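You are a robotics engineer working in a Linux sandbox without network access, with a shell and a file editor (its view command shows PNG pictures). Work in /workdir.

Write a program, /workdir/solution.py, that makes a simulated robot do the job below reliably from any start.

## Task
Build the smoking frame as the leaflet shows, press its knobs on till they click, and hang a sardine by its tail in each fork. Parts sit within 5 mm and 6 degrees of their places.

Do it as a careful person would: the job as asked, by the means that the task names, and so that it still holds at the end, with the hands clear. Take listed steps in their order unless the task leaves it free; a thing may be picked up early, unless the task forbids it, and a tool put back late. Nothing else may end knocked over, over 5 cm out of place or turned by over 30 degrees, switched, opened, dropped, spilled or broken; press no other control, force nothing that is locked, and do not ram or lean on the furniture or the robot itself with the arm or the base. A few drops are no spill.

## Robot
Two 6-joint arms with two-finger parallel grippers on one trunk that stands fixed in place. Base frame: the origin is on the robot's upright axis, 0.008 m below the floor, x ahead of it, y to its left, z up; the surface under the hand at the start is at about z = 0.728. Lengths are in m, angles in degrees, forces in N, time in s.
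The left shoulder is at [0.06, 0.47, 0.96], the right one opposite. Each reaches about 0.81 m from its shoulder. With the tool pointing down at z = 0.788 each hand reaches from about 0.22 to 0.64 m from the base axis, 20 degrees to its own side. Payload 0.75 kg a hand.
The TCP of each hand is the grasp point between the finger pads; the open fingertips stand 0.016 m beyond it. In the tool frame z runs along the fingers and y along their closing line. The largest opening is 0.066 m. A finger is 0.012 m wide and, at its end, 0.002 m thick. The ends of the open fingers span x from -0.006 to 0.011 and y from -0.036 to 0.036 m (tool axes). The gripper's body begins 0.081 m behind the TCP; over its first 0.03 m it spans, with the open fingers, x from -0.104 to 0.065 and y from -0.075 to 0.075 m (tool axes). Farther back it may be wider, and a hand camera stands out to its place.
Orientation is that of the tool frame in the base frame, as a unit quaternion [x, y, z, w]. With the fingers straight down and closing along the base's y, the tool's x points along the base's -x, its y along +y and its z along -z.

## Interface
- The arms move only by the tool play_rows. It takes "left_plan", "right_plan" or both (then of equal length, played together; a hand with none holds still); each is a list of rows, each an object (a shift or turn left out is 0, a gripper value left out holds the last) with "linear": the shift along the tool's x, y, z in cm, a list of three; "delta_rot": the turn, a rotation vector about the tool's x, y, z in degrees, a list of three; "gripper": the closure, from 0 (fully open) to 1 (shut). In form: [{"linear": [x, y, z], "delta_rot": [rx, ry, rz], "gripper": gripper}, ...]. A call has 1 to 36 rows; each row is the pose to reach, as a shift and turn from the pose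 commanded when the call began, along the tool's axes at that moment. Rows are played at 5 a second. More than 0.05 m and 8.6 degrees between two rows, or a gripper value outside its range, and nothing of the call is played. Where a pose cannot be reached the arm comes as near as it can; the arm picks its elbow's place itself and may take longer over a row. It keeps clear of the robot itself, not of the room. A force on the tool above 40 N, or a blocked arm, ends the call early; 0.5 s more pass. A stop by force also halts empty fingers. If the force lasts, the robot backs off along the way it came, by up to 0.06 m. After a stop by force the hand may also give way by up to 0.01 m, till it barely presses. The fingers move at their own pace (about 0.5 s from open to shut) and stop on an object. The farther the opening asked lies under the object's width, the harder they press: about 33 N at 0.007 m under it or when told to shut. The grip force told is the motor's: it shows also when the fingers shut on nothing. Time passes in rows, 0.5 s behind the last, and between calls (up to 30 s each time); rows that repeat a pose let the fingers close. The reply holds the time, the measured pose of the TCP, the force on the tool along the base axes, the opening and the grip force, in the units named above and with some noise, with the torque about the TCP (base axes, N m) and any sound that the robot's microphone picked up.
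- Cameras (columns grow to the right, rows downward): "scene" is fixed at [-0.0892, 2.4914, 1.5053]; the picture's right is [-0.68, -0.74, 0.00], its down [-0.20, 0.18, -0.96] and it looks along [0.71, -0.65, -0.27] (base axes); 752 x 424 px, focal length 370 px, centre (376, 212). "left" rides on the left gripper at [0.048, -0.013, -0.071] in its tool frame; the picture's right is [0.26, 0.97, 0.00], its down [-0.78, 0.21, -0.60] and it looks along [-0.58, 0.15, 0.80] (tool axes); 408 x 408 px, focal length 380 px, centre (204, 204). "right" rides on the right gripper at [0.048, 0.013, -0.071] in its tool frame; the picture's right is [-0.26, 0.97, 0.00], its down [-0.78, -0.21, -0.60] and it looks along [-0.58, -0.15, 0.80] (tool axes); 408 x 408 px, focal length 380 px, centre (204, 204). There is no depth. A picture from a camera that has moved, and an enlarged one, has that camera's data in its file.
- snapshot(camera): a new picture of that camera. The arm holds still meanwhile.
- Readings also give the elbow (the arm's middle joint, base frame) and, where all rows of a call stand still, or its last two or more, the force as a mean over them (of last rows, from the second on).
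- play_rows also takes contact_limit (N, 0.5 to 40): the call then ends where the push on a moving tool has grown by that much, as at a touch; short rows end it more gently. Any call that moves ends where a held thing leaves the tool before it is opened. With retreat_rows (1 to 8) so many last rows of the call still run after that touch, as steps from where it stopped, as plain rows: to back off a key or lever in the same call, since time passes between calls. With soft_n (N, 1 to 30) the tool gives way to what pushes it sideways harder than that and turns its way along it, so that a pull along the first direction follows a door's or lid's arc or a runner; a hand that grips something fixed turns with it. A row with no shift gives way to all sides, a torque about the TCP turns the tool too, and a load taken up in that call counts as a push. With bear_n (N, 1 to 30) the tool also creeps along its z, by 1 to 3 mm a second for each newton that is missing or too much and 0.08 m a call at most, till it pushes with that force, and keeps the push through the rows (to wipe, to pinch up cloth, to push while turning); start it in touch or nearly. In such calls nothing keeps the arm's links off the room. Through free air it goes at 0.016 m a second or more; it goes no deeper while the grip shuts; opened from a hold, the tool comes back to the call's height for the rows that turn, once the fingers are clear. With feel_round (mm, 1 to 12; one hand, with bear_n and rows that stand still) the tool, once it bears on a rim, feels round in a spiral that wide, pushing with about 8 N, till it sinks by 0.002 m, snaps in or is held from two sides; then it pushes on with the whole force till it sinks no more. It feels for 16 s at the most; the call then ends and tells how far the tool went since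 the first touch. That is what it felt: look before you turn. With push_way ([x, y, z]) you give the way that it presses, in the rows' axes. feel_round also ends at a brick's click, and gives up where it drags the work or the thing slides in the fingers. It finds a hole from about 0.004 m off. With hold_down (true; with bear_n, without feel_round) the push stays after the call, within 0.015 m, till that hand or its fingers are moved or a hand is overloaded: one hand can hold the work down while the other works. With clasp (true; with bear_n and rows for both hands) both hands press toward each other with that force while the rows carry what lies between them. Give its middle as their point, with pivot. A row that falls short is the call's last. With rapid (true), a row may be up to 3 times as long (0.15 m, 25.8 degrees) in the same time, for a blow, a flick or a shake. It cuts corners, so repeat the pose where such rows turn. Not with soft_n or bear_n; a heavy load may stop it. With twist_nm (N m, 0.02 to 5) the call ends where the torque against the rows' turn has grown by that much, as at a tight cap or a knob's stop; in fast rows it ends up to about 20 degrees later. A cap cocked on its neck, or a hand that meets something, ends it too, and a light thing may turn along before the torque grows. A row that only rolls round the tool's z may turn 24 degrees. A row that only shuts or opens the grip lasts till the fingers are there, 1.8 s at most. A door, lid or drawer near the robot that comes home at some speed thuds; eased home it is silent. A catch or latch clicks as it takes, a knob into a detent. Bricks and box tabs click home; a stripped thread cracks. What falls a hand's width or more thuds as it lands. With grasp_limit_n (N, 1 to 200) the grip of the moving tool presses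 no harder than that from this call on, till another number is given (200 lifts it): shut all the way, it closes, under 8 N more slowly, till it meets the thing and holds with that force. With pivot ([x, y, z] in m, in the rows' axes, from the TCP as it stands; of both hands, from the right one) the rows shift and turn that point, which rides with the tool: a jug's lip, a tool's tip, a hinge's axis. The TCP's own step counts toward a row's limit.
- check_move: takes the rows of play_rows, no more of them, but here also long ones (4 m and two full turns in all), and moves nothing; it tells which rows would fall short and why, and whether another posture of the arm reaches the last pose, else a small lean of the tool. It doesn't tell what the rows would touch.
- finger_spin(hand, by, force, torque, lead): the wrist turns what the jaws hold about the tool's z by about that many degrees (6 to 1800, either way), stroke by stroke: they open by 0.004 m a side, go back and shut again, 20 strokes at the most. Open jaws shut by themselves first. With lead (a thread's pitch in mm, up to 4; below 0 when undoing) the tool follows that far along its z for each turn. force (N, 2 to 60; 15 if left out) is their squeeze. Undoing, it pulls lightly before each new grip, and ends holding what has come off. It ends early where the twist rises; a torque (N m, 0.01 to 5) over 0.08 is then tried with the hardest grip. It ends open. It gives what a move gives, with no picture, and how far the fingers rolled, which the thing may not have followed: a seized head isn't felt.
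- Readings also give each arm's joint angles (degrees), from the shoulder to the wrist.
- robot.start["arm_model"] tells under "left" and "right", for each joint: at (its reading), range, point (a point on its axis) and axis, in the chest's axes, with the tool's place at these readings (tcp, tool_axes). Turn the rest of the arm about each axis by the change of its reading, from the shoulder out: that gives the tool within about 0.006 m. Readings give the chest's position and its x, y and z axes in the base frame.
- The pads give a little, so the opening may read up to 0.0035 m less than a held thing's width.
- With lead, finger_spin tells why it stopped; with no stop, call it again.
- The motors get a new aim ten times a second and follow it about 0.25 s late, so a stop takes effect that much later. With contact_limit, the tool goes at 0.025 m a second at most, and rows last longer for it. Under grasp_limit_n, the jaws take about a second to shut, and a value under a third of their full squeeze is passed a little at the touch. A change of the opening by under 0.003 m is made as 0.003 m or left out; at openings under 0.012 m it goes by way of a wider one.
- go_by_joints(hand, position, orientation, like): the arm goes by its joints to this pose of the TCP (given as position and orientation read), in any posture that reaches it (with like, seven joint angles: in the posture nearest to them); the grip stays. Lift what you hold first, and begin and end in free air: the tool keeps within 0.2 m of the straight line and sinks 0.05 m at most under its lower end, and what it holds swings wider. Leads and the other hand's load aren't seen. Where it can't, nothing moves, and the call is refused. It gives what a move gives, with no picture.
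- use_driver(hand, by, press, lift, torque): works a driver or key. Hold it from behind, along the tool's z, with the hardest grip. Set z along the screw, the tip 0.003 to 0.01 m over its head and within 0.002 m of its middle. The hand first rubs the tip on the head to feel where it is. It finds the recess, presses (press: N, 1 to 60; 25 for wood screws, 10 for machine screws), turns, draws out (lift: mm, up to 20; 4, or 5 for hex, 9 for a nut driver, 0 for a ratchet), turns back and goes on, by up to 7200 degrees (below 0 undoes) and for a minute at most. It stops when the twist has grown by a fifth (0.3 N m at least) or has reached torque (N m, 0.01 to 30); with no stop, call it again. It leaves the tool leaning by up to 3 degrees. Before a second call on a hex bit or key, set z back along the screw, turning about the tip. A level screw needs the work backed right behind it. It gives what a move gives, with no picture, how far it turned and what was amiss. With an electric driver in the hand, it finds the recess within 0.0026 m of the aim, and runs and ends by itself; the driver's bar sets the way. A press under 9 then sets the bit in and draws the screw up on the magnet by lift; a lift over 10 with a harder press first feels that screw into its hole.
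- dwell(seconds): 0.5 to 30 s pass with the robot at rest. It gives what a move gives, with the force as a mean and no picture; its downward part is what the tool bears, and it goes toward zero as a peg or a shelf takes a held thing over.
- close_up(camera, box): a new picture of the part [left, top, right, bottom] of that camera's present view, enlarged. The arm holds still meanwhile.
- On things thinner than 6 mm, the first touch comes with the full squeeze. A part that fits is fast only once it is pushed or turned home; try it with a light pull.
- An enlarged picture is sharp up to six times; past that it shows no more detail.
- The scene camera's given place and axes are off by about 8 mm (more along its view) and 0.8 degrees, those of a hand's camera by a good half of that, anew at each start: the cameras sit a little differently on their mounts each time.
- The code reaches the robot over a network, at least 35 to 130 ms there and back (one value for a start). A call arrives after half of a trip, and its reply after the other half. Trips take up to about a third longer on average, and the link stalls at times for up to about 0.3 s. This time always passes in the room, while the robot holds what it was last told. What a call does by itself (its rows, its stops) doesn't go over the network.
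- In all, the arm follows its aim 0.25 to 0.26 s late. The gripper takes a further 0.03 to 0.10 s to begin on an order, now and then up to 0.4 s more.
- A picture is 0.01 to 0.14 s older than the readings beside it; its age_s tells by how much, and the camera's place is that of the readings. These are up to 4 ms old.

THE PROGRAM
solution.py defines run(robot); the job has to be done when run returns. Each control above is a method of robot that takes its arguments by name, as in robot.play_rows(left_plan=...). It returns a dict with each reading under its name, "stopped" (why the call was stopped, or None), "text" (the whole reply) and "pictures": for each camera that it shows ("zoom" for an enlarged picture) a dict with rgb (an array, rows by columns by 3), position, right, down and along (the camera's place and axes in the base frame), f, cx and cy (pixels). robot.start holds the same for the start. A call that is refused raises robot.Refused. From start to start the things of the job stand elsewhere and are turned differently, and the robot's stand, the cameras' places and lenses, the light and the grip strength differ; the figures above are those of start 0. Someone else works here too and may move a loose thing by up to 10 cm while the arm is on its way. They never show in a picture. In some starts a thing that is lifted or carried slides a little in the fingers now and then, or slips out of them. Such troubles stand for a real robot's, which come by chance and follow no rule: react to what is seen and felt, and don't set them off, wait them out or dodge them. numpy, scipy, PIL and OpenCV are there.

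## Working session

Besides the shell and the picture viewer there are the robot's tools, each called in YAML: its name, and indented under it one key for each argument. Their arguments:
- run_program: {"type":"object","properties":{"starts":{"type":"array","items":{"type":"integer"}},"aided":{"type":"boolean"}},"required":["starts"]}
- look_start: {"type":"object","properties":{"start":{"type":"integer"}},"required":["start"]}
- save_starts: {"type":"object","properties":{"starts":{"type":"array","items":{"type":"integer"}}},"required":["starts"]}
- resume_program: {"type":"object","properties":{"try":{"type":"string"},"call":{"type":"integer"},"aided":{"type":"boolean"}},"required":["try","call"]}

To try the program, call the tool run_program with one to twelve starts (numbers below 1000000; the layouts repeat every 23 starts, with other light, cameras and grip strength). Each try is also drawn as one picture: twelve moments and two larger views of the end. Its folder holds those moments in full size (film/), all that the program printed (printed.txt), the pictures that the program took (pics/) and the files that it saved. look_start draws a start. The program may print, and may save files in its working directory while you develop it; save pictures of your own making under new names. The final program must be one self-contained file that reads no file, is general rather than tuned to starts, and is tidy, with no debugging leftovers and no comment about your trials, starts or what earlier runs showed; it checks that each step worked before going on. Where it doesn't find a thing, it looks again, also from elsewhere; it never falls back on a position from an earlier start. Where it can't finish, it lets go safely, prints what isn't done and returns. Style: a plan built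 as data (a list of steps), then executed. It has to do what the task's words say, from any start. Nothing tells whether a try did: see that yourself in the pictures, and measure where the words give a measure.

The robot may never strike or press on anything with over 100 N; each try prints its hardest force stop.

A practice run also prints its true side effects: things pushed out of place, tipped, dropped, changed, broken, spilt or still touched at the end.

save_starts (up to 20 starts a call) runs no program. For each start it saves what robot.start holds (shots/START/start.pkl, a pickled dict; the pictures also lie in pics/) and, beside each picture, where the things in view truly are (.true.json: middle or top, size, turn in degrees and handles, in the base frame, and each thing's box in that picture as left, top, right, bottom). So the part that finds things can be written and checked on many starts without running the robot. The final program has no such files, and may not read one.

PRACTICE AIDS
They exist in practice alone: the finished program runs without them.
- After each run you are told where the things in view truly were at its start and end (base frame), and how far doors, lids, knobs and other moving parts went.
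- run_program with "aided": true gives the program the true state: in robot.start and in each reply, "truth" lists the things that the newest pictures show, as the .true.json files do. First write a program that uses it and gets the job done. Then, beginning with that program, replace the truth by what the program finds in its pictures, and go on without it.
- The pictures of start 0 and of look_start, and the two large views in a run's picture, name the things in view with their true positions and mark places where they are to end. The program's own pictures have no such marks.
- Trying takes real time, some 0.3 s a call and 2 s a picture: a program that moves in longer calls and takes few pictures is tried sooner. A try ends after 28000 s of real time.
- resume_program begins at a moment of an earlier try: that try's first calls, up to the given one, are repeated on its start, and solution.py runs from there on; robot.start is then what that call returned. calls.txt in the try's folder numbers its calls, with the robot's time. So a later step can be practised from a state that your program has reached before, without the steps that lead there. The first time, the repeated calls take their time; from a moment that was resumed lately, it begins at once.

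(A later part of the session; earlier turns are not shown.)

```bash
cd /workdir && cat src/c_parts.py src/d_arm.py
```

```text
# ---------------------------------------------------------------------------
# The kinds of things and the ways to grip them, in millimetres
# ---------------------------------------------------------------------------

SOCKET_X, SOCKET_Y, SOCKET_TOP, PLATE_TOP = 190.0, 32.0, 36.6, 7.0
SEAT_X, SEAT_Y = 86.0, -10.5
POST_LENGTH, COLLAR, BAR_HEIGHT, KNOB_HEIGHT, TROUGH_HEIGHT = 235.0, 210.0, 8.0, 31.0, 24.0
FORKS = (-145, -87, -29, 29, 87, 145)
NECK = 63.4
GIRTH = [(-93.5, 2), (-88, 6.7), (-78, 11.3), (-62, 15.1), (-44, 17.3), (-26, 17.7), (-8, 17.1),
         (12, 14.8), (32, 10.9), (48, 7.2), (NECK, 3.4)]
CORNERS = ((1, 1), (-1, 1), (-1, -1), (1, -1))


def rounded(half_x, half_y, radius, z):
    return [(x * (half_x - radius) + radius * math.cos(a), y * (half_y - radius) + radius * math.sin(a), z)
            for k, (x, y) in enumerate(CORNERS) for a in (k + np.linspace(0, 1, 5)) * math.pi / 2]


def base_shape():
    """Origin under the plate's middle; x runs along it and the sockets stand on the +y side."""
    s = Shape()
    s.box((-209.4, -54.4, 0), (209.4, 54.4, PLATE_TOP))
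    s.path([(x * 209.4, y * 54.4, PLATE_TOP) for x, y in CORNERS], closed=True)
    for side in (1, -1):
        s.turned([(11, PLATE_TOP), (11, SOCKET_TOP), (7.4, SOCKET_TOP)], range(3), at=(side * SOCKET_X, SOCKET_Y))
        rim = [[(side * SEAT_X + x * half_x, SEAT_Y + y * half_y, PLATE_TOP + rise) for x, y in CORNERS]
               for half_x, half_y, rise in ((82, 29.2, 0), (83.8, 30.8, 6), (83.8, 30.8, 0))]
        for loop in rim:
            s.path(loop, closed=True)
        for k in range(4):
            s.solid([loop[j] for loop in rim for j in (k - 1, k)])
    return s


def post_shape():
    """Origin under the foot; z runs up to the pin."""
    s = Shape()
    s.turned([(4.9, 0), (6, 1.7), (6, COLLAR - 4), (10, COLLAR - 4), (10, COLLAR), (4, COLLAR),
              (4, POST_LENGTH - 4.4), (1.6, POST_LENGTH)], rings=(0, 3, 4, 7))
    return s


def knob_shape():
    """Origin under the hole; z runs up to the head."""
    s = Shape()
    s.turned([(12, 0), (12, 18), (14, 21), (14, 27), (10, KNOB_HEIGHT)], rings=(0, 2, 3, 4))
    return s


def trough_shape():
    """Origin under its middle; x runs along it."""
    s = Shape()
    s.path(rounded(80, 27, 6, TROUGH_HEIGHT), closed=True)
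    s.path(rounded(78.8, 25.8, 5, TROUGH_HEIGHT), closed=True)
    s.solid(rounded(80, 27, 6, TROUGH_HEIGHT)[::2] + rounded(78, 25, 6, 0)[::2])
    return s


def bar_shape():
    """Origin under the middle of the line through the eyes; the forks point to -y."""
    s = Shape()
    s.box((-181, -8, 0), (181, 8, BAR_HEIGHT))
    for y, z in itertools.product((-8, 8), (0, BAR_HEIGHT)):
        s.path([(-181, y, z), (181, y, z)])
    for x in (-SOCKET_X, SOCKET_X):
        s.turned([(4.4, 0), (12, 0), (12, BAR_HEIGHT), (4.4, BAR_HEIGHT)], range(4), at=(x, 0))
    for x, side in itertools.product(FORKS, (1, -1)):
        s.cone((x + side * 7.4, -8, 4.5), (x + side * 7.4, -44, 8.3), 1.8, 1.8, solid=False)
        s.cone((x + side * 7.4, -44, 8.3), (x + side * 12.8, -55, 9.6), 1.8, 1.8, solid=False)
    return s


def sardine_shape():
    """Origin in its middle; x runs to the tail and z through its flanks."""
    s = Shape()
    for (a, radius_a), (b, radius_b) in zip(GIRTH, GIRTH[1:]):
        s.cone((a, 0, 0), (b, 0, 0), radius_a, radius_b, flat=0.53)
    s.path([(NECK, 3.4, 0), (93.5, 17.3, 0), (80, 0, 0), (93.5, -17.3, 0), (NECK, -3.4, 0)])
    return s


def finger_shape(side):
    """One finger in the tool's frame, with the gripper shut."""
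    s = Shape()
    tip = np.array([(8.2, 1.5, 16), (8.2, 0, 16), (-1.9, 0, 16), (-1.9, 1.5, 16)]) * (1, side, 1)
    waist = np.array([(17.5, 24, -33), (17.5, 5, -33), (-19.8, 5, -33), (-19.8, 24, -33)]) * (1, side, 1)
    root = np.array([(x, y, z) for x in (29, -30) for y in (7.5, 28) for z in (-50, -66)]) * (1, side, 1)
    s.solid([tip, waist])
    s.solid(np.vstack([waist, root]))
    s.path([(tip[0] + waist[0]) / 2, tip[0], tip[1], tip[2], waist[2]])
    return s


def hand_shape():
    """The gripper without its fingers, in the tool's frame."""
    s = Shape()
    for low, high in (((-33, -76, -118), (30, 76, -81)), ((-22, -62, -81), (20, 62, -62)),
                      ((-104, -26, -150), (-55, 26, -84)), ((25, -28, -100), (66, 28, -66)),
                      ((-58, -40, -230), (40, 40, -118))):
        s.box(low, high)
    return s


Grip = collections.namedtuple("Grip", "tool width opening cost")


def grips(point, way, across, width, depth, leans, room=10, cost=0.0):
    """Grips on a point from a way that leans about the closing line; the tips pass it by depth."""
    return [Grip(pose(vec(*point) * MM, axes_zy(rot(across * lean * DEG) @ way, across * flip))
                 @ pose(vec(-2.5, 0, depth - 16) * MM),
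                 width * MM, min(width + 2 * room, 66) * MM, cost + (lean / 45) ** 2)
            for lean in leans for flip in (1, -1)]


def both_ways(*values):
    return sorted({sign * value for value in values for sign in (1, -1)})


def post_grips():
    turns = [rot(EZ * a * DEG) for a in range(0, 360, 20)]
    return [grip for R in turns for z, cost in ((120, 0), (145, 1), (90, 1.5))
            for grip in grips((0, 0, z), -R[:, 0], R[:, 1], 12, 8, both_ways(0, 15, 30, 42), cost=cost)]


def knob_grips():
    turns = [rot(EZ * a * DEG) for a in range(0, 180, 15)]
    return [grip for R in turns
            for grip in grips((0, 0, 24), -EZ, R[:, 1], 28, 10, both_ways(0, 15, 30, 40, 50, 70, 90), room=8)]


def trough_grips():
    found = [grip for x in both_ways(0, 20, 40)
             for grip in grips((x, 0, 18), -EZ, EY, 54, 6, both_ways(0, 15, 30, 40, 48), cost=(x / 20) ** 2)]
    return found


def bar_grips():
    found = grips((0, 0, 4), -EZ, EY, 16, 5, both_ways(0, 15, 30, 40), room=7)
    for x in FORKS[2:4]:
        found += grips((x, -19, 5.6), -EZ, EX, 18.4, 6, both_ways(0, 15, 30, 42), room=6, cost=2)
    return found


def sardine_grips():
    return [grip for way in (EZ, -EZ) for x, cost in ((-20, 0), (-35, 0.5), (0, 1))
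            for grip in grips((x, 0, 0), way, EY, 2 * np.interp(x, *zip(*GIRTH)), 5.5,
                              both_ways(0, 10, 20, 30, 42), room=7, cost=cost)]


def beads(a, b, radius):
    """Balls along a line."""
    return [(*p, radius) for p in np.linspace(a, b, 2 + int(norm(vec(*a) - b) / max(1.5 * radius, 12)))]


class Kind:
    """Boxes cover a thing as an obstacle and balls as a load; squeeze is the grip it bears (N)."""

    def __init__(self, name, shape, boxes, balls=(), grips=(), squeeze=200):
        self.name, self.shape, self.boxes, self.grips, self.squeeze = name, shape, boxes, grips, squeeze
        self.balls = np.array(balls, float).reshape(-1, 4) * MM


BASE = Kind("base", base_shape(),
            [((-210, -55, 0), (210, 55, PLATE_TOP))]
            + [((x - 11, SOCKET_Y - 11, 0), (x + 11, SOCKET_Y + 11, SOCKET_TOP)) for x in both_ways(SOCKET_X)],
            [(x, y, PLATE_TOP, 0) for x in (-210, 210) for y in (-55, 55)] + [(0, 0, PLATE_TOP, 0)]
            + [(x, SOCKET_Y, SOCKET_TOP - 11, 11) for x in both_ways(SOCKET_X)])
POST = Kind("post", post_shape(),
            [((-6, -6, 0), (6, 6, POST_LENGTH)), ((-10, -10, COLLAR - 4), (10, 10, COLLAR))],
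            beads((0, 0, 6), (0, 0, POST_LENGTH - 6), 6) + [(0, 0, COLLAR - 2, 10)], post_grips())
TROUGH = Kind("trough", trough_shape(), [((-80, -27, 0), (80, 27, TROUGH_HEIGHT))],
              beads((-69, -16, 12), (69, -16, 12), 13) + beads((-69, 16, 12), (69, 16, 12), 13), trough_grips())
BAR = Kind("fork bar", bar_shape(),
           [((-202, -12, 0), (202, 12, BAR_HEIGHT))] + [((x - 14, -56, 2), (x + 14, 0, 11)) for x in FORKS],
           beads((-194, 0, 5), (194, 0, 5), 8) + [(x + d, -50, 8, 6) for x in FORKS for d in (-10, 10)], bar_grips())
KNOB = Kind("knob", knob_shape(), [((-14, -14, 0), (14, 14, KNOB_HEIGHT))],
            [(0, 0, 12, 14), (0, 0, 20, 15)], knob_grips())
SARDINE = Kind("sardine", sardine_shape(),
               [((-94, -18, -9), (20, 18, 9)), ((20, -14, -7), (70, 14, 7)), ((70, -18, -2), (94, 18, 2))],
               [(x, y, 0, 9) for x in range(-60, 21, 20) for y in (-8, 8)] + [(-82, 0, 0, 9), (40, 0, 0, 8)]
               + [(NECK, 0, 0, 4), (91, -15, 0, 3), (91, 15, 0, 3)], sardine_grips(), squeeze=6.5)
CRADLE = Kind("cradle", Shape(), [((-80, -22, 0), (80, 22, 5))] + [((x - 7, -13, 0), (x + 7, 13, 18)) for x in (-68, 68)])
REST = Kind("bar rest", Shape(), [((-124, -8, 0), (124, 8, 5))] + [((x - 9, -18, 0), (x + 9, 18, 14)) for x in (-115, 115)])
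BOARD = Kind("board", Shape(), [((-104, -104, 0), (104, 104, 10))])
LEAFLET = Kind("leaflet", Shape(), [((-215, -100, 0), (215, 100, 270))])

HAND = hand_shape()
FINGERS = {side: finger_shape(side) for side in (1, -1)}
FINGER_INSIDE = [(6.8, 0.3, 14.5), (-1, 0, 14.5), (3, 0, 14.5), (-4.5, 1.2, 4), (-10, 2.7, -11), (10, 4.5, 6), (13, 11.5, -9)]
FINGER_OUTSIDE = [(7.5, -1, 18), (-2.8, -1, 17), (3, -1, 17.5), (-7.8, 0.5, 4), (-13.3, 2, -11), (12, 7.5, 6), (15, 14.5, -9)]


class Thing:
    def __init__(self, kind, where):
        self.kind, self.pose = kind, where
        self.fitted = False
        self.grip = None

    def blocks(self):
        return [block(self.pose, low, high) for low, high in self.kind.boxes]

    def balls(self, where=None):
        balls = self.kind.balls
        return np.column_stack([apply(self.pose if where is None else where, balls[:, :3]), balls[:, 3]])

    def load(self):
        return self.balls(inv(self.grip.tool))

    def point(self, x, y, z):
        return apply(self.pose, vec(x, y, z) * MM)

    @property
    def middle(self):
        return self.balls()[:, :3].mean(0)


# ---------------------------------------------------------------------------
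# One arm: its readings, its calibration and moves that allow for soft joints
# ---------------------------------------------------------------------------

class Trouble(Exception):
    """A step did not work; it may be tried again."""


class Stopped(Trouble):
    """A move ended early."""


class Arm:
    """Poses and postures here are true ones; only the rows sent are in the motors' terms."""

    OPEN = 0.066
    # The arm's unknown errors, each with the size to be expected of it.
    DOUBT = np.r_[
        [4 * MM] * 3, [0.5 * DEG] * 3,        # 0: the camera's shift and turn on its mount
        vec(2, 1.5, 1.5, 4, 3, 4) * DEG,      # 6: the joints' offsets
        vec(0.05, 0.05, 0.2, 0.2) * DEG,      # 12: how the four loaded joints give under a torque
        [4 * MM] * 3, [0.4 * DEG] * 2,        # 16: the shoulder's shift and lean
        [1 * MM] * 3]                         # 21: the links' lengths and sideways offset

    def __init__(self, robot, side):
        start = robot.start
        model = start["arm_model"][side]
        self.robot, self.side = robot, side
        self.kin = self.nominal = Kinematics(model, vec(*start["chest position"]))
        self.motors = np.array(model["at"])[Kinematics.JOINTS] * DEG
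        self.stated_mount = inv(self.nominal.forward(self.motors)) @ self.stated_camera(start["pictures"][side])
        self.errors = np.zeros(len(self.DOUBT))
        self.read(start)
        self.aim = self.motors - self.band(self.motors)[0]
        self.command = self.nominal.forward(self.aim)
        self.command_known = False
        self.held = None
        self.lens = self.develop(start["pictures"][side])

    @staticmethod
    def stated_camera(data):
        u, _, v = np.linalg.svd(np.column_stack([data["right"], data["down"], data["along"]]))
        return pose(data["position"], u @ v)

    def read(self, reply):
        """Take the readings over; the tool's pose sharpens the rounded joint angles."""
        q = np.array(reply[self.side + "_joint angles"])[Kinematics.JOINTS] * DEG
        T, J = self.nominal.forward(q), self.nominal.jacobian(q)
        turn = rotvec(Rotation.from_quat(reply[self.side + "_orientation"]).as_matrix() @ T[:3, :3].T)
        miss = np.r_[reply[self.side + "_position"] - T[:3, 3], turn, np.zeros(6)]
        weight = 1 / np.r_[[0.12 * MM] * 3, [0.07 * DEG] * 3, [0.03 * DEG] * 6]
        self.motors = q + np.linalg.lstsq(np.vstack([J, np.eye(6)]) * weight[:, None], miss * weight, rcond=None)[0]
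        self.width = reply[self.side + "_width"]
        self.force = vec(*reply[self.side + "_wrist_force"])
        self.heard = reply["text"]

    def weight(self, q):
        """The torque of the arm's own weight about each joint."""
        T, points, axes = self.nominal.chain(q)
        torque = np.zeros(6)
        for mass, centre, joints in ((0.8, (points[1] + points[2]) / 2, 2), (0.75, (points[2] + points[3]) / 2, 3),
                                     (0.8, apply(T, (-0.01, 0, -0.11)), 6)):
            lever = centre - points[:joints]
            torque[:joints] += 9.81 * mass * (lever[:, 0] * axes[:joints, 1] - lever[:, 1] * axes[:joints, 0])
        return torque

    def band(self, q):
        """How far each joint sags from its aim, and how far friction holds it to either side."""
        torque = self.weight(q)
        sag = torque * vec(0, 0.135, 0.23, 0.75, 0.3, 0)
        friction = np.abs(torque) * vec(0, 0.1, 0.13, 0, 0, 0) + vec(0.27, 0, 0, 0.1, 0.1, 0.22)
        return sag * DEG, friction * DEG

    def misreading(self, motors, errors):
        return errors[6:12] + np.r_[0, errors[12:16], 0] * self.weight(motors)

    def steady(self, q):
        """Whether the arm's weight takes up the play of its shoulder."""
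        return self.weight(q)[1] > 2.0

    def body(self, errors):
        return self.nominal.altered(errors[16:19], errors[19:21], errors[21:24])

    def learn(self, errors):
        self.errors, self.kin = errors, self.body(errors)

    def mount(self, errors=None):
        errors = self.errors if errors is None else errors
        return pose(self.stated_mount[:3, 3] + errors[:3], rot(errors[3:6]) @ self.stated_mount[:3, :3])

    def camera(self, motors, errors):
        return self.body(errors).forward(motors + self.misreading(motors, errors)) @ self.mount(errors)

    @property
    def q(self):
        return self.motors + self.misreading(self.motors, self.errors)

    @property
    def tool(self):
        return self.kin.forward(self.q)

    # -- pictures

    def finger_place(self, side, width, errors=None):
        return inv(self.mount(errors)) @ pose((0, side * width / 2, 0))

    def develop(self, data):
        """The picture, whose stated place also tells the joint angles more finely than the readings."""
        picture = Picture(data, None)
        finer = self.nominal.nearest(self.stated_camera(data) @ inv(self.stated_mount), self.motors, -4 * DEG)
        if finer is not None and np.abs(finer - self.motors).max() < 3 * DEG:
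            self.motors = finer
        picture.arm, picture.motors, picture.width = self, self.motors, self.width
        return self.register(picture)

    def register(self, picture):
        """Give a picture its camera's pose and the fingers' places by the present calibration."""
        picture.camera, picture.opening = self.camera(picture.motors, self.errors), None
        picture.screens = [(FINGERS[side], self.finger_place(side, picture.width), 1.2 * MM) for side in FINGERS]
        return picture

    def snapshot(self):
        return self.develop(self.robot.snapshot(camera=self.side)["pictures"][self.side])

    def close_up(self, points, border=6):
        """An enlarged picture of the part of the view in which the points show."""
        pixels = self.lens.pixels(apply(inv(self.tool @ self.mount()), points))
        low, high = pixels.min(0) - border, pixels.max(0) + border
        full = self.lens.size.min()
        side = max((high - low).max(), full / 6)
        if side > 0.8 * full:
            return self.snapshot()
        corner = np.clip((low + high - side) / 2, 0, self.lens.size - side).astype(int)
        box = corner.tolist() + (corner + int(side)).tolist()
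        return self.develop(self.robot.close_up(camera=self.side, box=box)["pictures"]["zoom"])

    # -- moves

    def send(self, aims, grip=None, **options):
        """Play the motors' aims as rows; returns why they were stopped, if they were."""
        for first in range(0, len(aims), 36):
            part = aims[first:first + 36]
            poses = [self.nominal.forward(aim) for aim in part]
            rows = []
            for T in poses:
                step = inv(self.command) @ T
                rows.append({"linear": (step[:3, 3] * 100).tolist(), "delta_rot": (rotvec(step) / DEG).tolist()})
                if grip is not None:
                    rows[-1]["gripper"] = float(np.clip(1 - grip / self.OPEN, 0, 1))
            try:
                reply = self.robot.play_rows(**{self.side + "_plan": rows}, **options)
            except self.robot.Refused as refusal:
                raise Trouble(f"a move was refused: {refusal}") from refusal
            self.read(reply)
            self.track([self.aim] + part, reply["stopped"])
            if reply["stopped"]:
                return reply["stopped"]
        return None

    def track(self, aims, stopped):
        """Keep count of the commanded pose, from which the next rows are measured."""
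        measured = self.nominal.forward(self.motors)
        self.aim = aims[-1]
        if stopped and "row's line" in stopped:
            line = [a + t * (b - a) for a, b in zip(aims, aims[1:]) for t in np.linspace(0, 1, 8)]
            self.aim = min(line, key=lambda aim: gap(self.nominal.forward(aim), measured)[0])
        elif stopped or gap(self.nominal.forward(self.aim), measured)[0] > 0.06:
            self.aim = self.motors
        self.command = self.nominal.forward(self.aim)
        self.command_known = self.command_known and self.aim is aims[-1]

    def restate_command(self):
        """In free air, command the present aim absolutely, so that it is known exactly again."""
        if self.command_known:
            return
        try:
            reply = self.robot.go_by_joints(
                hand=self.side, position=self.command[:3, 3].tolist(),
                orientation=Rotation.from_matrix(self.command[:3, :3]).as_quat().tolist(),
                like=np.insert(self.aim / DEG, 2, 0).tolist())
        except self.robot.Refused:
            return
        self.read(reply)
        self.command_known = not reply["stopped"]

    def follow(self, postures, step=0.035, turn=7 * DEG, grip=None, **options):
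        """Go through the postures, easing in and out, with sag and friction allowed for."""
        corners = [self.q] + list(postures)
        dense = np.array(corners[:1] + [q for a, b in zip(corners, corners[1:])
                                        for q in np.linspace(a, b, 2 + int(np.abs(b - a).max() / DEG))[1:]])
        poses = [self.kin.forward(q) for q in dense]
        rows = np.cumsum([0] + [max(vec(*gap(a, b)) / (step, turn)) + 1e-9 for a, b in zip(poses, poses[1:])])
        count = math.ceil(rows[-1]) + 2
        pace = np.minimum(1, np.minimum(np.arange(count) + 1, count - np.arange(count)) / 3)
        marks = np.r_[0, np.cumsum(pace)] / pace.sum() * rows[-1]
        path = np.column_stack([np.interp(marks, rows, dense[:, j]) for j in range(6)])
        sag, friction = self.band(self.motors)
        lead = np.clip((self.aim + sag - self.motors) / np.maximum(friction, 1e-4), -1, 1)
        aims = []
        for before, q in zip(path, path[1:]):
            sag, friction = self.band(q)
            lead = np.clip(lead + np.clip((q - before) / (0.06 * DEG), -1.2, 1.2), -1, 1)
            aims.append(q - self.misreading(q, self.errors) - sag + lead * friction)
        return self.send(aims + aims[-1:] * 2, grip, **options)

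    def straight(self, poses, like=None):
        """The postures along straight lines through the poses, or None where they jump or end."""
        q = self.q if like is None else like
        postures = []
        for A, B in zip([self.kin.forward(q)] + list(poses), poses):
            count = math.ceil(max(vec(*gap(A, B)) / (0.008, 3 * DEG)) + 1e-6)
            for k in range(count):
                following = self.kin.nearest(between(A, B, (k + 1) / count), q, DEG)
                if following is None or np.abs(following - q).max() > 25 * DEG:
                    return None
                q = following
                postures.append(q)
        return postures

    def line(self, *poses, step=0.008, turn=3 * DEG, touch=None, grip=None):
        """Move straight; with touch (N) it returns whether something was met."""
        postures = self.straight(poses)
        if postures is None:
            raise Trouble("a straight move is out of reach")
        stopped = self.follow(postures, step, turn, grip, **({"contact_limit": touch} if touch else {}))
        if stopped and not (touch and "force" in stopped):
            raise Stopped(stopped)
        return bool(stopped)

    def settle(self, goal, slack=(1, 1, 2), twist_slack=(1, 1, 1), point=(0, 0, 0), frame=np.eye(3), tries=7):
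        """Nudge single joints till the tool's point is at its goal within slack (mm, degrees)."""
        scale = 1 / np.r_[vec(*slack) * MM, vec(*twist_slack) * DEG]
        to_frame = np.kron(np.eye(2), frame.T) * scale[:, None]
        scatter = vec(0.05, 0.1, 0.12, 0.13, 0.13, 0.13) * DEG
        for attempt in range(tries + 1):
            tool, J = self.tool, self.kin.jacobian(self.q)
            J[:3] += np.cross(J[3:].T, tool[:3, :3] @ point).T
            J = to_frame @ J
            miss = to_frame @ np.r_[apply(goal, point) - apply(tool, point), rotvec(goal[:3, :3] @ tool[:3, :3].T)]
            if np.abs(miss).max() <= 1 or attempt == tries:
                break
            choices = []
            for used in map(np.array, list(itertools.product((0, 1), repeat=6))[1:]):
                move = np.linalg.solve((J * used).T @ (J * used) + np.eye(6) / (4 * DEG) ** 2, (J * used).T @ miss)
                choices.append((np.sum((J @ move - miss) ** 2) + np.sum((J * scatter * used) ** 2), move))
            move = min(choices, key=lambda choice: choice[0])[1]
            move = move / max(1, np.abs(move).max() / (2 * DEG))
            sag, friction = self.band(self.motors)
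            way = np.sign(move) * (np.abs(move) > 0.02 * DEG)
            lead = np.clip(way * (self.aim + sag - self.motors), friction, 1.5 * friction + 0.5 * DEG)
            rest = np.clip(self.aim + sag - self.motors, -0.4 * friction, 0.4 * friction)
            stopped = self.send([self.motors + move - sag + np.where(way, way * lead, rest)] * 3)
            if stopped:
                raise Stopped(stopped)
        return np.abs(miss).max()

    def open(self, width=OPEN):
        self.send([self.aim] * 4, width)

    def shut(self, force=200):
        self.send([self.aim] * 6, 0.0, grasp_limit_n=force)
```

```bash
cd /workdir && cat src/e_room.py src/f_survey.py; cat build.sh exp/harness.py off.py dev.py exp/e7.py
```

```text
# ---------------------------------------------------------------------------
# The room: what the arms have to keep clear of, and ways through it
# ---------------------------------------------------------------------------

def gripper_balls():
    """Balls (x, y, z, radius, share of the opening) that cover the gripper in the tool's frame."""
    balls = []
    for side in (1, -1):
        for xs, y, z, r in (((-1, 3, 7.4), 0.8, 15, 1.1), ((-1.5, 7), 2.5, 10, 2.1), ((-3, 7), 4.8, 2, 3.5),
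                            ((-6, 8), 7.8, -9, 5.5), ((-9, 8), 12.5, -25, 8.5), ((-15, 12), 16, -42, 11),
                            ((-19, 0, 18), 18, -58, 12), ((-10, 8), 18, -76, 13)):
            balls += [(x, side * y, z, r, side * 500) for x in xs]
    balls += [(x, y, -100, 20, 0) for x in (-15, 12) for y in (-58, -29, 0, 29, 58)]
    balls += [(-84, y, z, 22, 0) for y in (-8, 8) for z in (-105, -130)]
    balls += [(-50, 0, -135, 25, 0), (0, 0, -140, 38, 0), (0, 0, -195, 42, 0), (54, -13, -80, 15, 0), (54, 13, -80, 15, 0)]
    return np.array(balls, float) * MM


def block(T, low, high):
    """An obstacle: a box given by two corners (mm) in the frame T."""
    low, high = vec(*low) * MM, vec(*high) * MM
    return inv(T @ pose((low + high) / 2)), np.abs(high - low) / 2


class Room:
    GRIPPER = gripper_balls()
    TRUNK = [block(np.eye(4), (-400, -620, 775), (180, 620, 833)),
             block(np.eye(4), (-300, -90, 833), (-90, 90, 1600))]

    def __init__(self, arms):
        self.arms = arms
        self.table = 0.722
        self.things = []
        self.unknown = [block(pose((0, 0, self.table)), (590, -1500, 0), (1500, 1500, 280)),
                        block(pose((0, 0, self.table)), (0, -1500, 0), (1500, 1500, 80))]
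        self.rng = np.random.default_rng(0)

    def other(self, arm):
        return next(a for a in self.arms if a is not arm)

    def hand_balls(self, tool, width):
        centres = self.GRIPPER[:, :3] + np.outer(self.GRIPPER[:, 4], EY) * width
        return np.column_stack([apply(tool, centres), self.GRIPPER[:, 3]])

    def balls(self, arm, q, width, load=None):
        tool, points, _ = arm.kin.chain(q)
        links = np.vstack([np.linspace(points[1], points[2], 7)[2:], np.linspace(points[2], points[3], 9)[1:]])
        balls = [self.hand_balls(tool, width), np.column_stack([links, np.full(len(links), 0.042)])]
        if load is not None:
            balls.append(np.column_stack([apply(tool, load[:, :3]), load[:, 3]]))
        return np.vstack(balls)

    def gauge(self, arm=None, without=()):
        """A function that tells how much room some balls have; with an arm, the other arm counts."""
        blocks = self.TRUNK + self.unknown + [b for t in self.things if t not in without for b in t.blocks()]
        frames, halves = (np.array(part) for part in zip(*blocks))
        if arm is not None:
            other = self.other(arm)
            rival = self.balls(other, other.q, other.width)

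        def room(balls):
            local = balls[:, :3] @ frames[:, :3, :3].transpose(0, 2, 1) + frames[:, None, :3, 3]
            outside = np.abs(local) - halves[:, None]
            distance = (norm(np.maximum(outside, 0)) + np.minimum(outside.max(2), 0)).min(0)
            distance = np.minimum(distance, balls[:, 2] - self.table)
            if arm is not None:
                distance = np.minimum(distance, (cdist(balls[:, :3], rival[:, :3]) - rival[:, 3]).min(1) - 0.02)
            return (distance - balls[:, 3]).min()
        return room

    def route(self, arm, goal, margin=0.03):
        """Postures that lead the arm, with what it holds, to the goal; None if no way is found."""
        gauge = self.gauge(arm, without=[arm.held])
        load = arm.held.load() if arm.held else None
        start = arm.q

        def room(q):
            return gauge(self.balls(arm, q, arm.width if arm.held else arm.OPEN, load))
        ends = [(q, room(q) - 2 * MM) for q in (start, goal)]

        def free(a, b):
            steps = np.linspace(a, b, 2 + int(np.abs((b - a) * (1, 1, 1, 0.5, 0.5, 0.4)).max() / (1.5 * DEG)))
            for q in self.rng.permutation(steps):
                needed = min([margin] + [has + 0.04 * np.abs(q - end).max() for end, has in ends])
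                if room(q) < needed:
                    return False
            return True

        def raised(q, by):
            for inward in (0, 0.4, 1):
                T = arm.kin.forward(q)
                shift = by * (EZ + inward * unit((arm.kin.shoulder - T[:3, 3]) * (1, 1, 0)))
                higher = arm.kin.nearest(shifted(T, shift), q, DEG)
                if higher is not None and np.abs(higher - q).max() < 70 * DEG:
                    return higher
            return q - vec(0, 2, 0, 0, 0, 0) * by

        def candidates():
            yield [goal]
            for by in (0.04, 0.08, 0.14, 0.22, 0.3):
                yield from ([raised(start, by), goal], [raised(goal, by), goal],
                            [raised(start, by), raised(goal, by), goal])
            for _ in range(150):
                a, b = (raised(q, self.rng.uniform(0, 0.25)) for q in (start, goal))
                ways = [a + t * (b - a) + (self.rng.normal(size=6) * (15, 15, 15, 20, 15, 20) - (0, 20, 0, 0, 0, 0)) * DEG
                        for t in np.sort(self.rng.uniform(0, 1, self.rng.integers(1, 3)))]
                if all(arm.kin.slack(q) > 8 * DEG and q[4] > 15 * DEG for q in ways):
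                    yield from (ways + [goal], [a] + ways + [b, goal])

        return next((way for way in candidates() if all(free(a, b) for a, b in zip([start] + way, way))), None)


# ---------------------------------------------------------------------------
# Looking: calibration of both arms on the frame's base, and finding the things
# ---------------------------------------------------------------------------

def greenness(rgb):
    """1 on the table's green mat, 0 on grey, white and black things."""
    r, g, b = np.moveaxis(rgb, -1, 0)
    return np.clip(((2 * g - r - b) / (r + g + b + 20) - 0.08) / 0.1, 0, 1)


class Chart:
    """A grid on the table, onto which pictures are projected."""

    def __init__(self, low, high, cell):
        self.low, self.cell = vec(*low), cell
        self.xy = np.stack(np.meshgrid(*(np.arange(a, b, cell) for a, b in zip(low, high)), indexing="ij"), -1)

    def view(self, picture, z):
        """The picture's colours on the plane at height z, and where that plane is seen."""
        seen = apply(inv(picture.camera), np.dstack([self.xy, np.full(self.xy.shape[:2], z)]))
        return picture.sample(picture.pixels(seen)), picture.shows(seen)


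class Lookout:
    PARKED = vec(-15, -35, 95, 0, 95, 0) * DEG
    JITTER = np.repeat((0.2 * MM, 0.04 * DEG), 3)
    VIEWS = 10

    def __init__(self, robot):
        self.robot = robot
        self.arms = [Arm(robot, "left"), Arm(robot, "right")]
        self.room = Room(self.arms)
        self.rng = np.random.default_rng(1)
        self.album = [arm.lens for arm in self.arms]

    def travel(self, arm, goal, grip=None):
        """Take the arm to a posture through free air."""
        way = self.room.route(arm, goal)
        if way is None:
            raise Trouble(f"no free way for the {arm.side} arm")
        stopped = arm.follow(way, *((0.025, 5 * DEG) if arm.held else ()), grip=grip)
        if stopped:
            raise Stopped(stopped)

    def park(self, arm):
        if np.abs(arm.q - self.PARKED).max() > 10 * DEG:
            self.travel(arm, self.PARKED)
        arm.restate_command()

    def viewpoints(self, arm, target, distances, steepest=90, flattest=40, count=150):
        """Free postures from which the camera sees the target above the fingers."""
        gauge, found = self.room.gauge(arm), []
        for _ in range(count * 25):
            rise = math.asin(self.rng.uniform(math.sin(flattest * DEG), math.sin(steepest * DEG)))
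            back = rot(EZ * self.rng.uniform(0, 2 * math.pi)) @ vec(math.cos(rise), 0, math.sin(rise))
            R = axes_zy(-back, self.rng.normal(size=3)) @ rot(-EX * 9 * DEG)
            tool = pose(target + back * self.rng.uniform(*distances), R) @ inv(arm.mount())
            for q in arm.kin.solutions(tool, 10 * DEG):
                if q[4] > 25 * DEG and abs(q[3]) < 110 * DEG and arm.steady(q) and gauge(self.room.balls(arm, q, arm.OPEN)) > 0.05:
                    found.append(q)
            if len(found) >= count:
                break
        return found

    def fit_fingers(self, arm):
        """Find how the camera sits on its mount from where the fingers show."""
        pictures = [p for p in self.album if p.arm is arm]

        def sightings(shift):
            return [Sighting(p, FINGERS[side], lambda x, p=p, side=side: arm.finger_place(side, p.width, x + shift))
                    for p in pictures for side in FINGERS]

        for p in pictures:
            p.screens = []
        rim = np.array([(x, side * y, z) for side in (1, -1) for x, y, z in FINGER_INSIDE + FINGER_OUTSIDE]) * MM
        rim[:, 1] += np.repeat((0.5, -0.5), len(rim) // 2) * pictures[0].width
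        sign = np.tile([1] * len(FINGER_INSIDE) + [-1] * len(FINGER_OUTSIDE), 2)
        light = np.log(np.max([p.smooth.max(2) for p in pictures], 0) + 10).clip(0, 4.7)
        shifts = np.array(list(itertools.product(np.arange(-14, 14.1, 1.0), repeat=3))) * MM
        pixels = pictures[0].pixels(apply(inv(arm.stated_mount), rim - shifts[:, None]))
        shift = np.r_[shifts[np.argmin(pictures[0].sample(pixels, light) @ sign)], 0, 0, 0]
        x, _ = refine(sightings(shift), np.zeros(6), arm.DOUBT[:6] * (1, 1, 1, 0.2, 0.2, 0.2), (6, 4, 2.5, 1.5, 1))
        arm.errors[:6] = x + shift
        for p in pictures:
            arm.register(p)

    def fit_base(self, picture, guess, reach):
        """The base as this picture alone shows it, looked for within reach pixels of the guess."""
        start, fits = inv(picture.camera) @ guess, []
        for roll in np.arange(-(reach // 15), reach // 15 + 1) * 2.5 * DEG:
            T = pose(rotation=rot(unit(start[:3, 3]) * roll)) @ start
            shift, _ = slide([Sighting(picture, BASE.shape, lambda x: T)], None, reach)
            T = pose(rotation=picture.swing(T[:3, 3], shift)) @ T
            fit = Sighting(picture, BASE.shape, lambda x, T=T: T @ twist(x))
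            fit.x, _ = refine([fit], np.zeros(6), np.repeat((0.01, 0.04), 3) * min(1, reach / 20),
                              (4, 2.5, 1.5, 1.0, 0.7)[2 * (reach < 6):])
            fit.agreed = fit.support(fit.x, 0.7)
            fit.score = fit.agreed.sum() / (len(fit.agreed) + 40)
            fit.found = picture.camera @ fit.place(fit.x)
            fits.append(fit)
        return max(fits, key=lambda fit: fit.score)

    def spot_base(self, picture):
        """The best fit of the base among the plate-sized patches on the mat in one picture."""
        chart = Chart((0.15, -1.0), (1.0, 1.0), 0.005)
        colours, valid = chart.view(picture, self.room.table + PLATE_TOP * MM)
        plain = ((1 - 2 * greenness(colours)) * valid).astype(np.float32)
        grid = np.stack(np.meshgrid(*[np.arange(-52, 53) * 5.0] * 2, indexing="ij"), -1)
        yaws, scores = np.arange(0, 180, 5) * DEG, []
        for yaw in yaws:
            out = (np.abs(grid @ rot(EZ * yaw)[:2, :2]) - (210, 55)).max(2)
            inner, outer = out < -3, (out > 6) & (out < 26)
            kernel = (inner / inner.sum() - outer / outer.sum()).astype(np.float32)
            scores.append(cv2.filter2D(plain, -1, kernel, borderType=cv2.BORDER_CONSTANT))
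        best, fits = np.max(scores, 0), []
        for _ in range(3):
            i, j = np.unravel_index(best.argmax(), best.shape)
            best[max(i - 12, 0):i + 13, max(j - 12, 0):j + 13] = -1
            yaw = yaws[np.argmax([score[i, j] for score in scores])]
            fits += [self.fit_base(picture, flat_pose(*chart.xy[i, j], self.room.table, yaw + flip), 15)
                     for flip in (0, math.pi)]
        return max(fits, key=lambda fit: fit.score)

    @staticmethod
    def discord(fit):
        """A function that tells, in six sigmas, how far errors and a base's place are from a fit."""
        p, use = fit.picture, np.flatnonzero(fit.agreed > 0.4)[::2]
        T = fit.place(fit.x)
        lands = p.pixels(apply(T, fit.points[use]))

        def misses(S):
            return ((p.pixels(apply(S, fit.points[use])) - lands) * fit.normal[use]).sum(1)
        ways, rates, _ = np.linalg.svd(slopes(lambda x: misses(twist(x) @ T), np.zeros(6), Lookout.JITTER), full_matrices=False)
        weights = (ways / np.hypot(rates, 1.0)).T
        return lambda x: weights @ misses(inv(p.arm.camera(p.motors, x[:-4])) @ flat_pose(*x[-4:]))

    def unknowns(self, arm):
        """Where the arm's errors and the base's place stand among all unknowns."""
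        n = len(Arm.DOUBT)
        return np.r_[np.arange(n) + n * self.arms.index(arm), np.arange(4) + 2 * n]

    def adjust(self, fits, base):
        """Solve for both arms' errors and the base's place; returns it and the remaining doubt."""
        doubt = np.r_[Arm.DOUBT, Arm.DOUBT, 0.05, 0.05, 0.015, 0.2]
        guess = np.r_[np.zeros(len(doubt) - 4), base[:2, 3], self.room.table, yaw_of(base)]
        x = np.r_[self.arms[0].errors, self.arms[1].errors, base[:3, 3], yaw_of(base)]
        tips = np.array([(4, 33, 15), (4, -33, 15)]) * MM
        terms = [(fit.picture.arm, self.discord(fit)) for fit in fits]
        terms += [(arm, lambda x, arm=arm: (apply(arm.mount(x) @ inv(arm.seen_mount), tips) - tips).ravel() / (0.3 * MM))
                  for arm in self.arms]
        for _ in range(6):
            rates = [slopes(term, x[self.unknowns(arm)], doubt[self.unknowns(arm)]) for arm, term in terms]
            misses = [term(x[self.unknowns(arm)]) for arm, term in terms]
            step = None
            for _ in range(6):
                H, g = np.eye(len(x)), (guess - x) / doubt
                for (arm, _), J, miss in zip(terms, rates, misses):
                    index = self.unknowns(arm)
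                    trust = 1 if step is None else 1 / (1 + np.mean((miss + J @ step[index]) ** 2) / 4)
                    H[np.ix_(index, index)] += trust * J.T @ J
                    g[index] -= trust * J.T @ miss
                step = np.linalg.solve(H, g)
            x = x + step * doubt
            if np.abs(step).max() < 0.3:
                break
        self.misses = [np.sqrt(np.mean(term(x[self.unknowns(arm)]) ** 2)) for arm, term in terms]  # DEBUG
        for arm in self.arms:
            arm.learn(x[self.unknowns(arm)][:-4])
        for picture in self.album:
            picture.arm.register(picture)
        return flat_pose(*x[-4:]), np.linalg.inv(H) * np.outer(doubt, doubt)

    def telling_view(self, arm, candidates, base, covariance):
        """The candidate posture whose picture of the base is least foreseeable, and by how many pixels."""
        index = self.unknowns(arm)
        spread = np.linalg.cholesky(covariance[np.ix_(index, index)])
        x, zero = np.r_[arm.errors, base[:3, 3], yaw_of(base)], np.zeros(len(index))
        lens, rated = arm.lens, []
        for k in self.rng.permutation(len(candidates))[:40]:
            q = candidates[k]

            def pixels(y):
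                e = x + spread @ y
                return lens.pixels(apply(inv(arm.camera(q - x[6:12], e[:-4])) @ flat_pose(*e[-4:]), BASE.balls[:, :3])).ravel()
            J = slopes(pixels, zero, zero + 1)
            blur = math.sqrt(np.mean(np.sum(J ** 2, 1)))
            gain = np.linalg.slogdet(np.eye(len(J)) + J @ J.T / 0.4 ** 2)[1]
            rated.append((gain - 0.4 * np.abs(q - arm.q).max(), k, blur))
        _, k, blur = max(rated)
        return candidates.pop(k), blur

    def find_base(self):
        """Look over the table from above till a picture shows the base well."""
        fits = []
        for y in (0.12, 0.4, -0.1, 0.25):
            for arm in self.arms:
                side = np.sign(arm.kin.shoulder[1])
                eye = vec(0.27, side * max(y, 0.2), self.room.table + 0.48)
                view = vec(0.56, side * y, self.room.table) - eye
                tool = pose(eye, axes_zy(view, EX) @ rot(-EX * 7 * DEG)) @ inv(arm.mount())
                self.travel(arm, arm.kin.nearest(tool, self.PARKED))
                arm.restate_command()
                self.album.append(arm.snapshot())
                self.fit_fingers(arm)
                fits.append(self.spot_base(self.album[-1]))
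            best = max(fits, key=lambda fit: fit.score)
            if best.score > 0.55:
                break
        if best.score < 0.4:
            raise Trouble("the frame's base is not to be seen")
        return best

    def calibrate(self):
        """Look at the base from many postures, which shows the arms' errors and the table's height."""
        fits = [self.find_base()]
        for arm in self.arms:
            arm.seen_mount = arm.mount()
        base, covariance = self.adjust(fits, flat_pose(*fits[0].found[:2, 3], self.room.table, yaw_of(fits[0].found)))
        for arm in sorted(self.arms, key=lambda a: a is not fits[0].picture.arm):
            self.park(self.room.other(arm))
            far = max(0.6, norm(base[:3, 3] - arm.kin.shoulder) - 0.25)
            candidates = self.viewpoints(arm, base[:3, 3], (0.3, far), flattest=20, count=300)
            candidates.sort(key=lambda q: -min(6, arm.lens.shows(apply(inv(arm.kin.forward(q) @ arm.mount()) @ base, BASE.balls[:, :3])).sum()))
            del candidates[120:]
            for _ in range(min(self.VIEWS, len(candidates))):
                q, blur = self.telling_view(arm, candidates, base, covariance)
                try:
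                    self.travel(arm, q)
                except Trouble:
                    continue
                self.album.append(arm.snapshot())
                fit = self.fit_base(self.album[-1], base, int(np.clip(3 * blur, 8, 75)))
                if fit.score > 0.45:
                    fits.append(fit)
                    base, covariance = self.adjust(fits, base)
            self.fit_fingers(arm)
            arm.seen_mount = arm.mount()
            base, covariance = self.adjust(fits, base)
        fits = [self.fit_base(picture, base, 4) for picture in self.album[2:]]
        fits = [fit for fit in fits if fit.score > 0.45]
        base, _ = self.adjust(fits, base)
        print(np.round(self.misses, 1), base[:3, 3], yaw_of(base) / DEG)
        self.room.table = base[2, 3]
        return base
#!/bin/bash
cd /workdir; cat src/[a-y]_*.py $1 exp/harness.py > solution.py; python3 -m py_compile solution.py

import pickle, time, traceback
class Logger:
    def __init__(self, robot):
        self._r=robot; self.start=robot.start; self.Refused=robot.Refused; self.n=0; self.tag=None; self.imgs={}
        self.log=[dict(n=0,name='start',kw={},reply=self._strip(robot.start),tag=None)]
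    def _strip(self,r):
        for c,p in r.get('pictures',{}).items(): self.imgs[(self.n,c)]=cv2.imencode('.jpg',np.ascontiguousarray(p['rgb'][...,::-1]),[cv2.IMWRITE_JPEG_QUALITY,96,cv2.IMWRITE_JPEG_SAMPLING_FACTOR,cv2.IMWRITE_JPEG_SAMPLING_FACTOR_444])[1].tobytes()
        d=dict(r); d['pictures']={c:{k:v for k,v in p.items() if k!='rgb'} for c,p in r.get('pictures',{}).items()}
        return d
    def note(self,**kw): self.log.append(dict(n=self.n,name='note',kw=kw,reply=None,tag=None))
    def __getattr__(self,name):
        f=getattr(self._r,name)
        def g(**kw):
            self.n+=1
            try: r=f(**kw)
            except self.Refused as e:
                self.log.append(dict(n=self.n,name=name,kw=kw,reply=None,refused=str(e),tag=self.tag)); raise
            self.log.append(dict(n=self.n,name=name,kw=kw,reply=self._strip(r),tag=self.tag)); return r
        return g
    def save(self): pickle.dump(self.log,open('log.pkl','wb')); pickle.dump(self.imgs,open('imgs.pkl','wb'))
_run=run
def run(robot):
    import sys
    L=Logger(robot);out=sys.stdout;sys.stdout=open('out.txt','w',buffering=1);err=None
    np.set_printoptions(precision=4,suppress=True,linewidth=200)
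    try: _run(L)
    except Exception: err=traceback.format_exc();print(err)
    finally: sys.stdout.close();sys.stdout=out;L.save()
    if err: print(err[-600:])
"""offline: loads the sources and a run"""
import glob,time
from dev import *
for f in sorted(glob.glob('/workdir/src/[a-y]_*.py')): exec(compile(open(f).read(),f,'exec'))
class Fake:
    def __init__(s,log,pics):
        s.start=dict(log[0]['reply']); s.start['pictures']={p['cam']:dict(p,rgb=rgb(p)) for p in pics if p['n']==0}
    def note(s,**kw): pass
def notes(log,key): return [e['kw'] for e in log if e['name']=='note' and key in e['kw']]
def truths(log,upto=None):
    out=[]
    for e in log:
        if upto is not None and e['n']>upto: break
        r=e['reply']
        if r and r.get('truth'):
            t=r['truth']; t=t if isinstance(t,list) else [x for v in t.values() for x in v]
            for x in t:
                out=[o for o in out if not(o['name']==x['name'] and np.linalg.norm(np.subtract(o['centre'],x['centre']))<0.015)]+[x]
    return out
def setup(run,cls=None,cal=True):
    log,pics=load(run); L=(cls or Lookout)(Fake(log,pics))
    n=notes(log,'errors')
    if n and cal:
        for a in L.arms:
            e=n[-1]['errors'][a.side]; a.learn(e if len(e)==24 else np.r_[e[:16],e[20:]] if len(e)==28 else np.r_[e,e[14],np.zeros(8)]); a.seen_mount=a.mount()
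        L.room.table=n[-1]['base'][2,3]
    out=[]
    for p in pics:
        if p['cam']=='scene': continue
        a=L.arms[p['cam']=='right']; a.read(p['read']); P=a.develop(dict(p,rgb=rgb(p))); P.n=p['n']; P.zoom=p['zoom']; P.truth=p['truth']; out.append(P)
    return L,log,out
import pickle,glob,json,os,sys
import numpy as np,cv2
np.set_printoptions(precision=3,suppress=True,linewidth=220)
from mont import mont
def load(run):
    run=glob.glob(f'/workdir/runs/{run}*')[0] if not os.path.isdir(f'/workdir/runs/{run}') else f'/workdir/runs/{run}'
    log=pickle.load(open(run+'/log.pkl','rb'))
    last=None;pics=[];imgs=pickle.load(open(run+'/imgs.pkl','rb'))
    for e in log:
        r=e['reply']
        if r is None: continue
        if 'left_position' in r: last=e
        for c,p in r['pictures'].items():
            cam=e['kw'].get('camera',c)
            pics.append(dict(p,jpg=imgs[(e['n'],c)],cam=cam,n=e['n'],read=last['reply'],tag=last['tag'],truth=r.get('truth'),zoom=c=='zoom'))
    return log,pics
def bgr(p): return cv2.imdecode(np.frombuffer(p['jpg'],np.uint8),1)
def rgb(p): return np.ascontiguousarray(bgr(p)[...,::-1])
def campose(p):
    T=np.eye(4);R=np.column_stack([p['right'],p['down'],p['along']]);u,_,v=np.linalg.svd(R);T[:3,:3]=u@v;T[:3,3]=p['position'];return T
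def proj(p,T,X):
    c=(np.asarray(X)-T[:3,3])@T[:3,:3];return c[...,:2]/c[...,2:]*p['f']+[p['cx']-0.5,p['cy']-0.5]
def draw(im,sights,x,scale=2,col=None):
    im=cv2.resize(np.ascontiguousarray(im),None,fx=scale,fy=scale,interpolation=cv2.INTER_CUBIC)
    for s in sights:
        s.measure(x,4);sup=s.support(x)
        for a,g in zip(s.at,sup):
            u,v=np.round((a+0.5)*scale-0.5).astype(int);im[v:v+2,u:u+2]=col or ((0,255,255) if g>0.4 else (0,0,255))
    return im

def truth(robot,name):
    out=[]
    for e in robot.log:
        for t in ((e['reply'] or {}).get('truth') or []):
            if t['name']==name: out=[o for o in out if norm(np.subtract(o['centre'],t['centre']))>0.015]+[t]
    return sorted(out,key=lambda t:t['centre'][1])
def run(robot):
    L=Lookout(robot);base=L.calibrate();zt=L.room.table
    robot.note(errors={a.side:a.errors for a in L.arms},base=base)
    a=L.arms[1];L.park(L.arms[0]);L.room.unknown[1]=block(pose((0,0,zt)),(0,-1500,0),(1500,1500,10))
    for name,offs,r in(('frame post',(-.08,.08),.05),('drip trough',(-.05,.05),.045),('fork bar',(-.15,.0,.15),.06),('lock knob',(0,),.025),('brined sardine',(-.05,.05),.055),('frame base',(.17,),.055)):
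        t=truth(robot,name)[0];c=vec(*t['centre']);yaw=t['yaw']*DEG+(math.pi/2 if name=='frame post' else 0);X=rot(EZ*yaw)[:,0]
        for hi,lo in((90,72),(55,45),(32,15)):
            C=L.viewpoints(a,c,(0.25,0.4),hi,lo,40)
            if not C: continue
            pts=np.array([c+X*(o+d) for o in offs for d in(-r,0,r)])
            def sc(q):
                T=a.kin.forward(q)@a.mount();return a.lens.shows(apply(inv(T),pts)).sum()-2*abs(unit(T[:3,3]-c)@X)
            try: L.travel(a,max(C,key=sc))
            except Trouble: continue
            for o in offs:
                a.close_up(c+X*o+r*np.vstack([np.eye(3),-np.eye(3)]));robot.note(kind=name,t=t)
```

View /workdir/start0/pics/000_right.png

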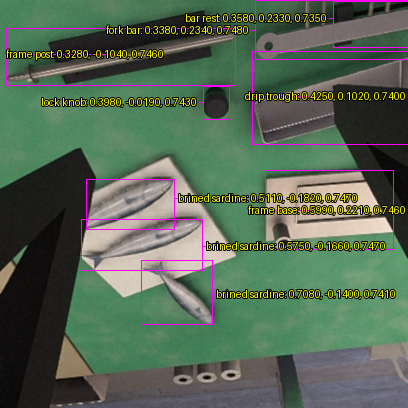

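```bash
cd /workdir && ls runs my exp; cat mont.py; ls runs/016_start8 | head; cat exp/t27.py
```

```text
exp:
e1.py
e2.py
e3.py
e4.py
e5.py
e6.py
e7.py
harness.py
mini.py
t20.py
t21.py
t22.py
t23.py
t24.py
t25.py
t26.py
t27.py
t28.py
t29.py
v13.py

my:
a.png
a_bar.png
a_base.png
a_knob.png
a_post.png
a_sardine.png
a_trough.png
b.png
cal_014_start1.pkl
cal_014_start7.pkl
cal_014_start8.pkl
f13.png
fit_post.pkl
m.png
m2.png
o1b.pkl
o8.pkl
o8b.pkl
scenes.png
starts.pkl
z13.png

runs:
002_start1
004_start8
005_start1
005_start8
006_start1
006_start8
007_start8
008_start1
009_start1
009_start34
013_start8
014_start1
014_start7
014_start8
015_start8
016_start8
import sys,cv2,numpy as np,os
def mont(out,files,cols,size=None,label=True):
    ims=[cv2.imread(f) if isinstance(f,str) else f for f in files]
    if size: ims=[cv2.resize(i,(size,int(round(size*i.shape[0]/i.shape[1]))),interpolation=cv2.INTER_AREA if size<i.shape[1] else cv2.INTER_CUBIC) for i in ims]
    h=max(i.shape[0] for i in ims); w=max(i.shape[1] for i in ims)
    rows=(len(ims)+cols-1)//cols
    m=np.zeros((rows*h,cols*w,3),np.uint8)
    for k,i in enumerate(ims):
        i=np.ascontiguousarray(i)
        if label and isinstance(files[k],str): cv2.putText(i,os.path.basename(files[k])[:-4],(3,14),0,0.5,(0,255,255),1)
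        m[k//cols*h:k//cols*h+i.shape[0],k%cols*w:k%cols*w+i.shape[1]]=i
    cv2.imwrite(out,m)
if __name__=='__main__':
    mont(sys.argv[1],sys.argv[4:],int(sys.argv[2]),int(sys.argv[3]))
calls.txt
film
film.png
imgs.pkl
log.pkl
out.txt
pics
printed.txt
solution.py
import sys; sys.path.insert(0,'/workdir')
from off import *
L,log,P=setup('016');zt=L.room.table;base=notes(log,'base')[0]['base']
N={e['n']:e['kw'] for e in log if e['name']=='note' and 'kind' in e['kw']}
name=sys.argv[1];ps=[p for p in P if p.n in N and name in N[p.n]['kind']];t=N[ps[0].n]['t']
c=vec(*t['centre'])+base[:3,3]-(.570,-.057,.7233);Y=flat_pose(*c,t['yaw']*DEG)
S,T={'post':lambda:(post_shape(),Y@pose(rotation=rot(-EX*math.pi/2))@pose((0,0,-.1175))),'trough':lambda:(trough_shape(),Y@pose((0,0,-.012))),'bar':lambda:(bar_shape(),Y@pose((0,.022,-.006))),'knob':lambda:(knob_shape(),Y@pose((0,0,-.0155))),'sardine':lambda:(sardine_shape(),Y),'base':lambda:(BASE.shape,base)}[name]()
t0=time.time();f=Fit(S,ps,T,pose(c),(5,5,1.5,.5,.5,2));ss=f.sightings;x=f.x;print((x*1000).round(1),np.round(f.scores,2),round(time.time()-t0,1))
mont(f'my/a_{name}.png',[draw(s.picture.rgb[...,::-1]if name!='knob' else (255*(s.picture.rgb[...,::-1]/255)**.5).astype(np.uint8),[s],x,1.5) for s in ss],3)
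print([round(norm(p.camera[:3,3]-c)/p.f/1.5*1000,3) for p in ps])
```

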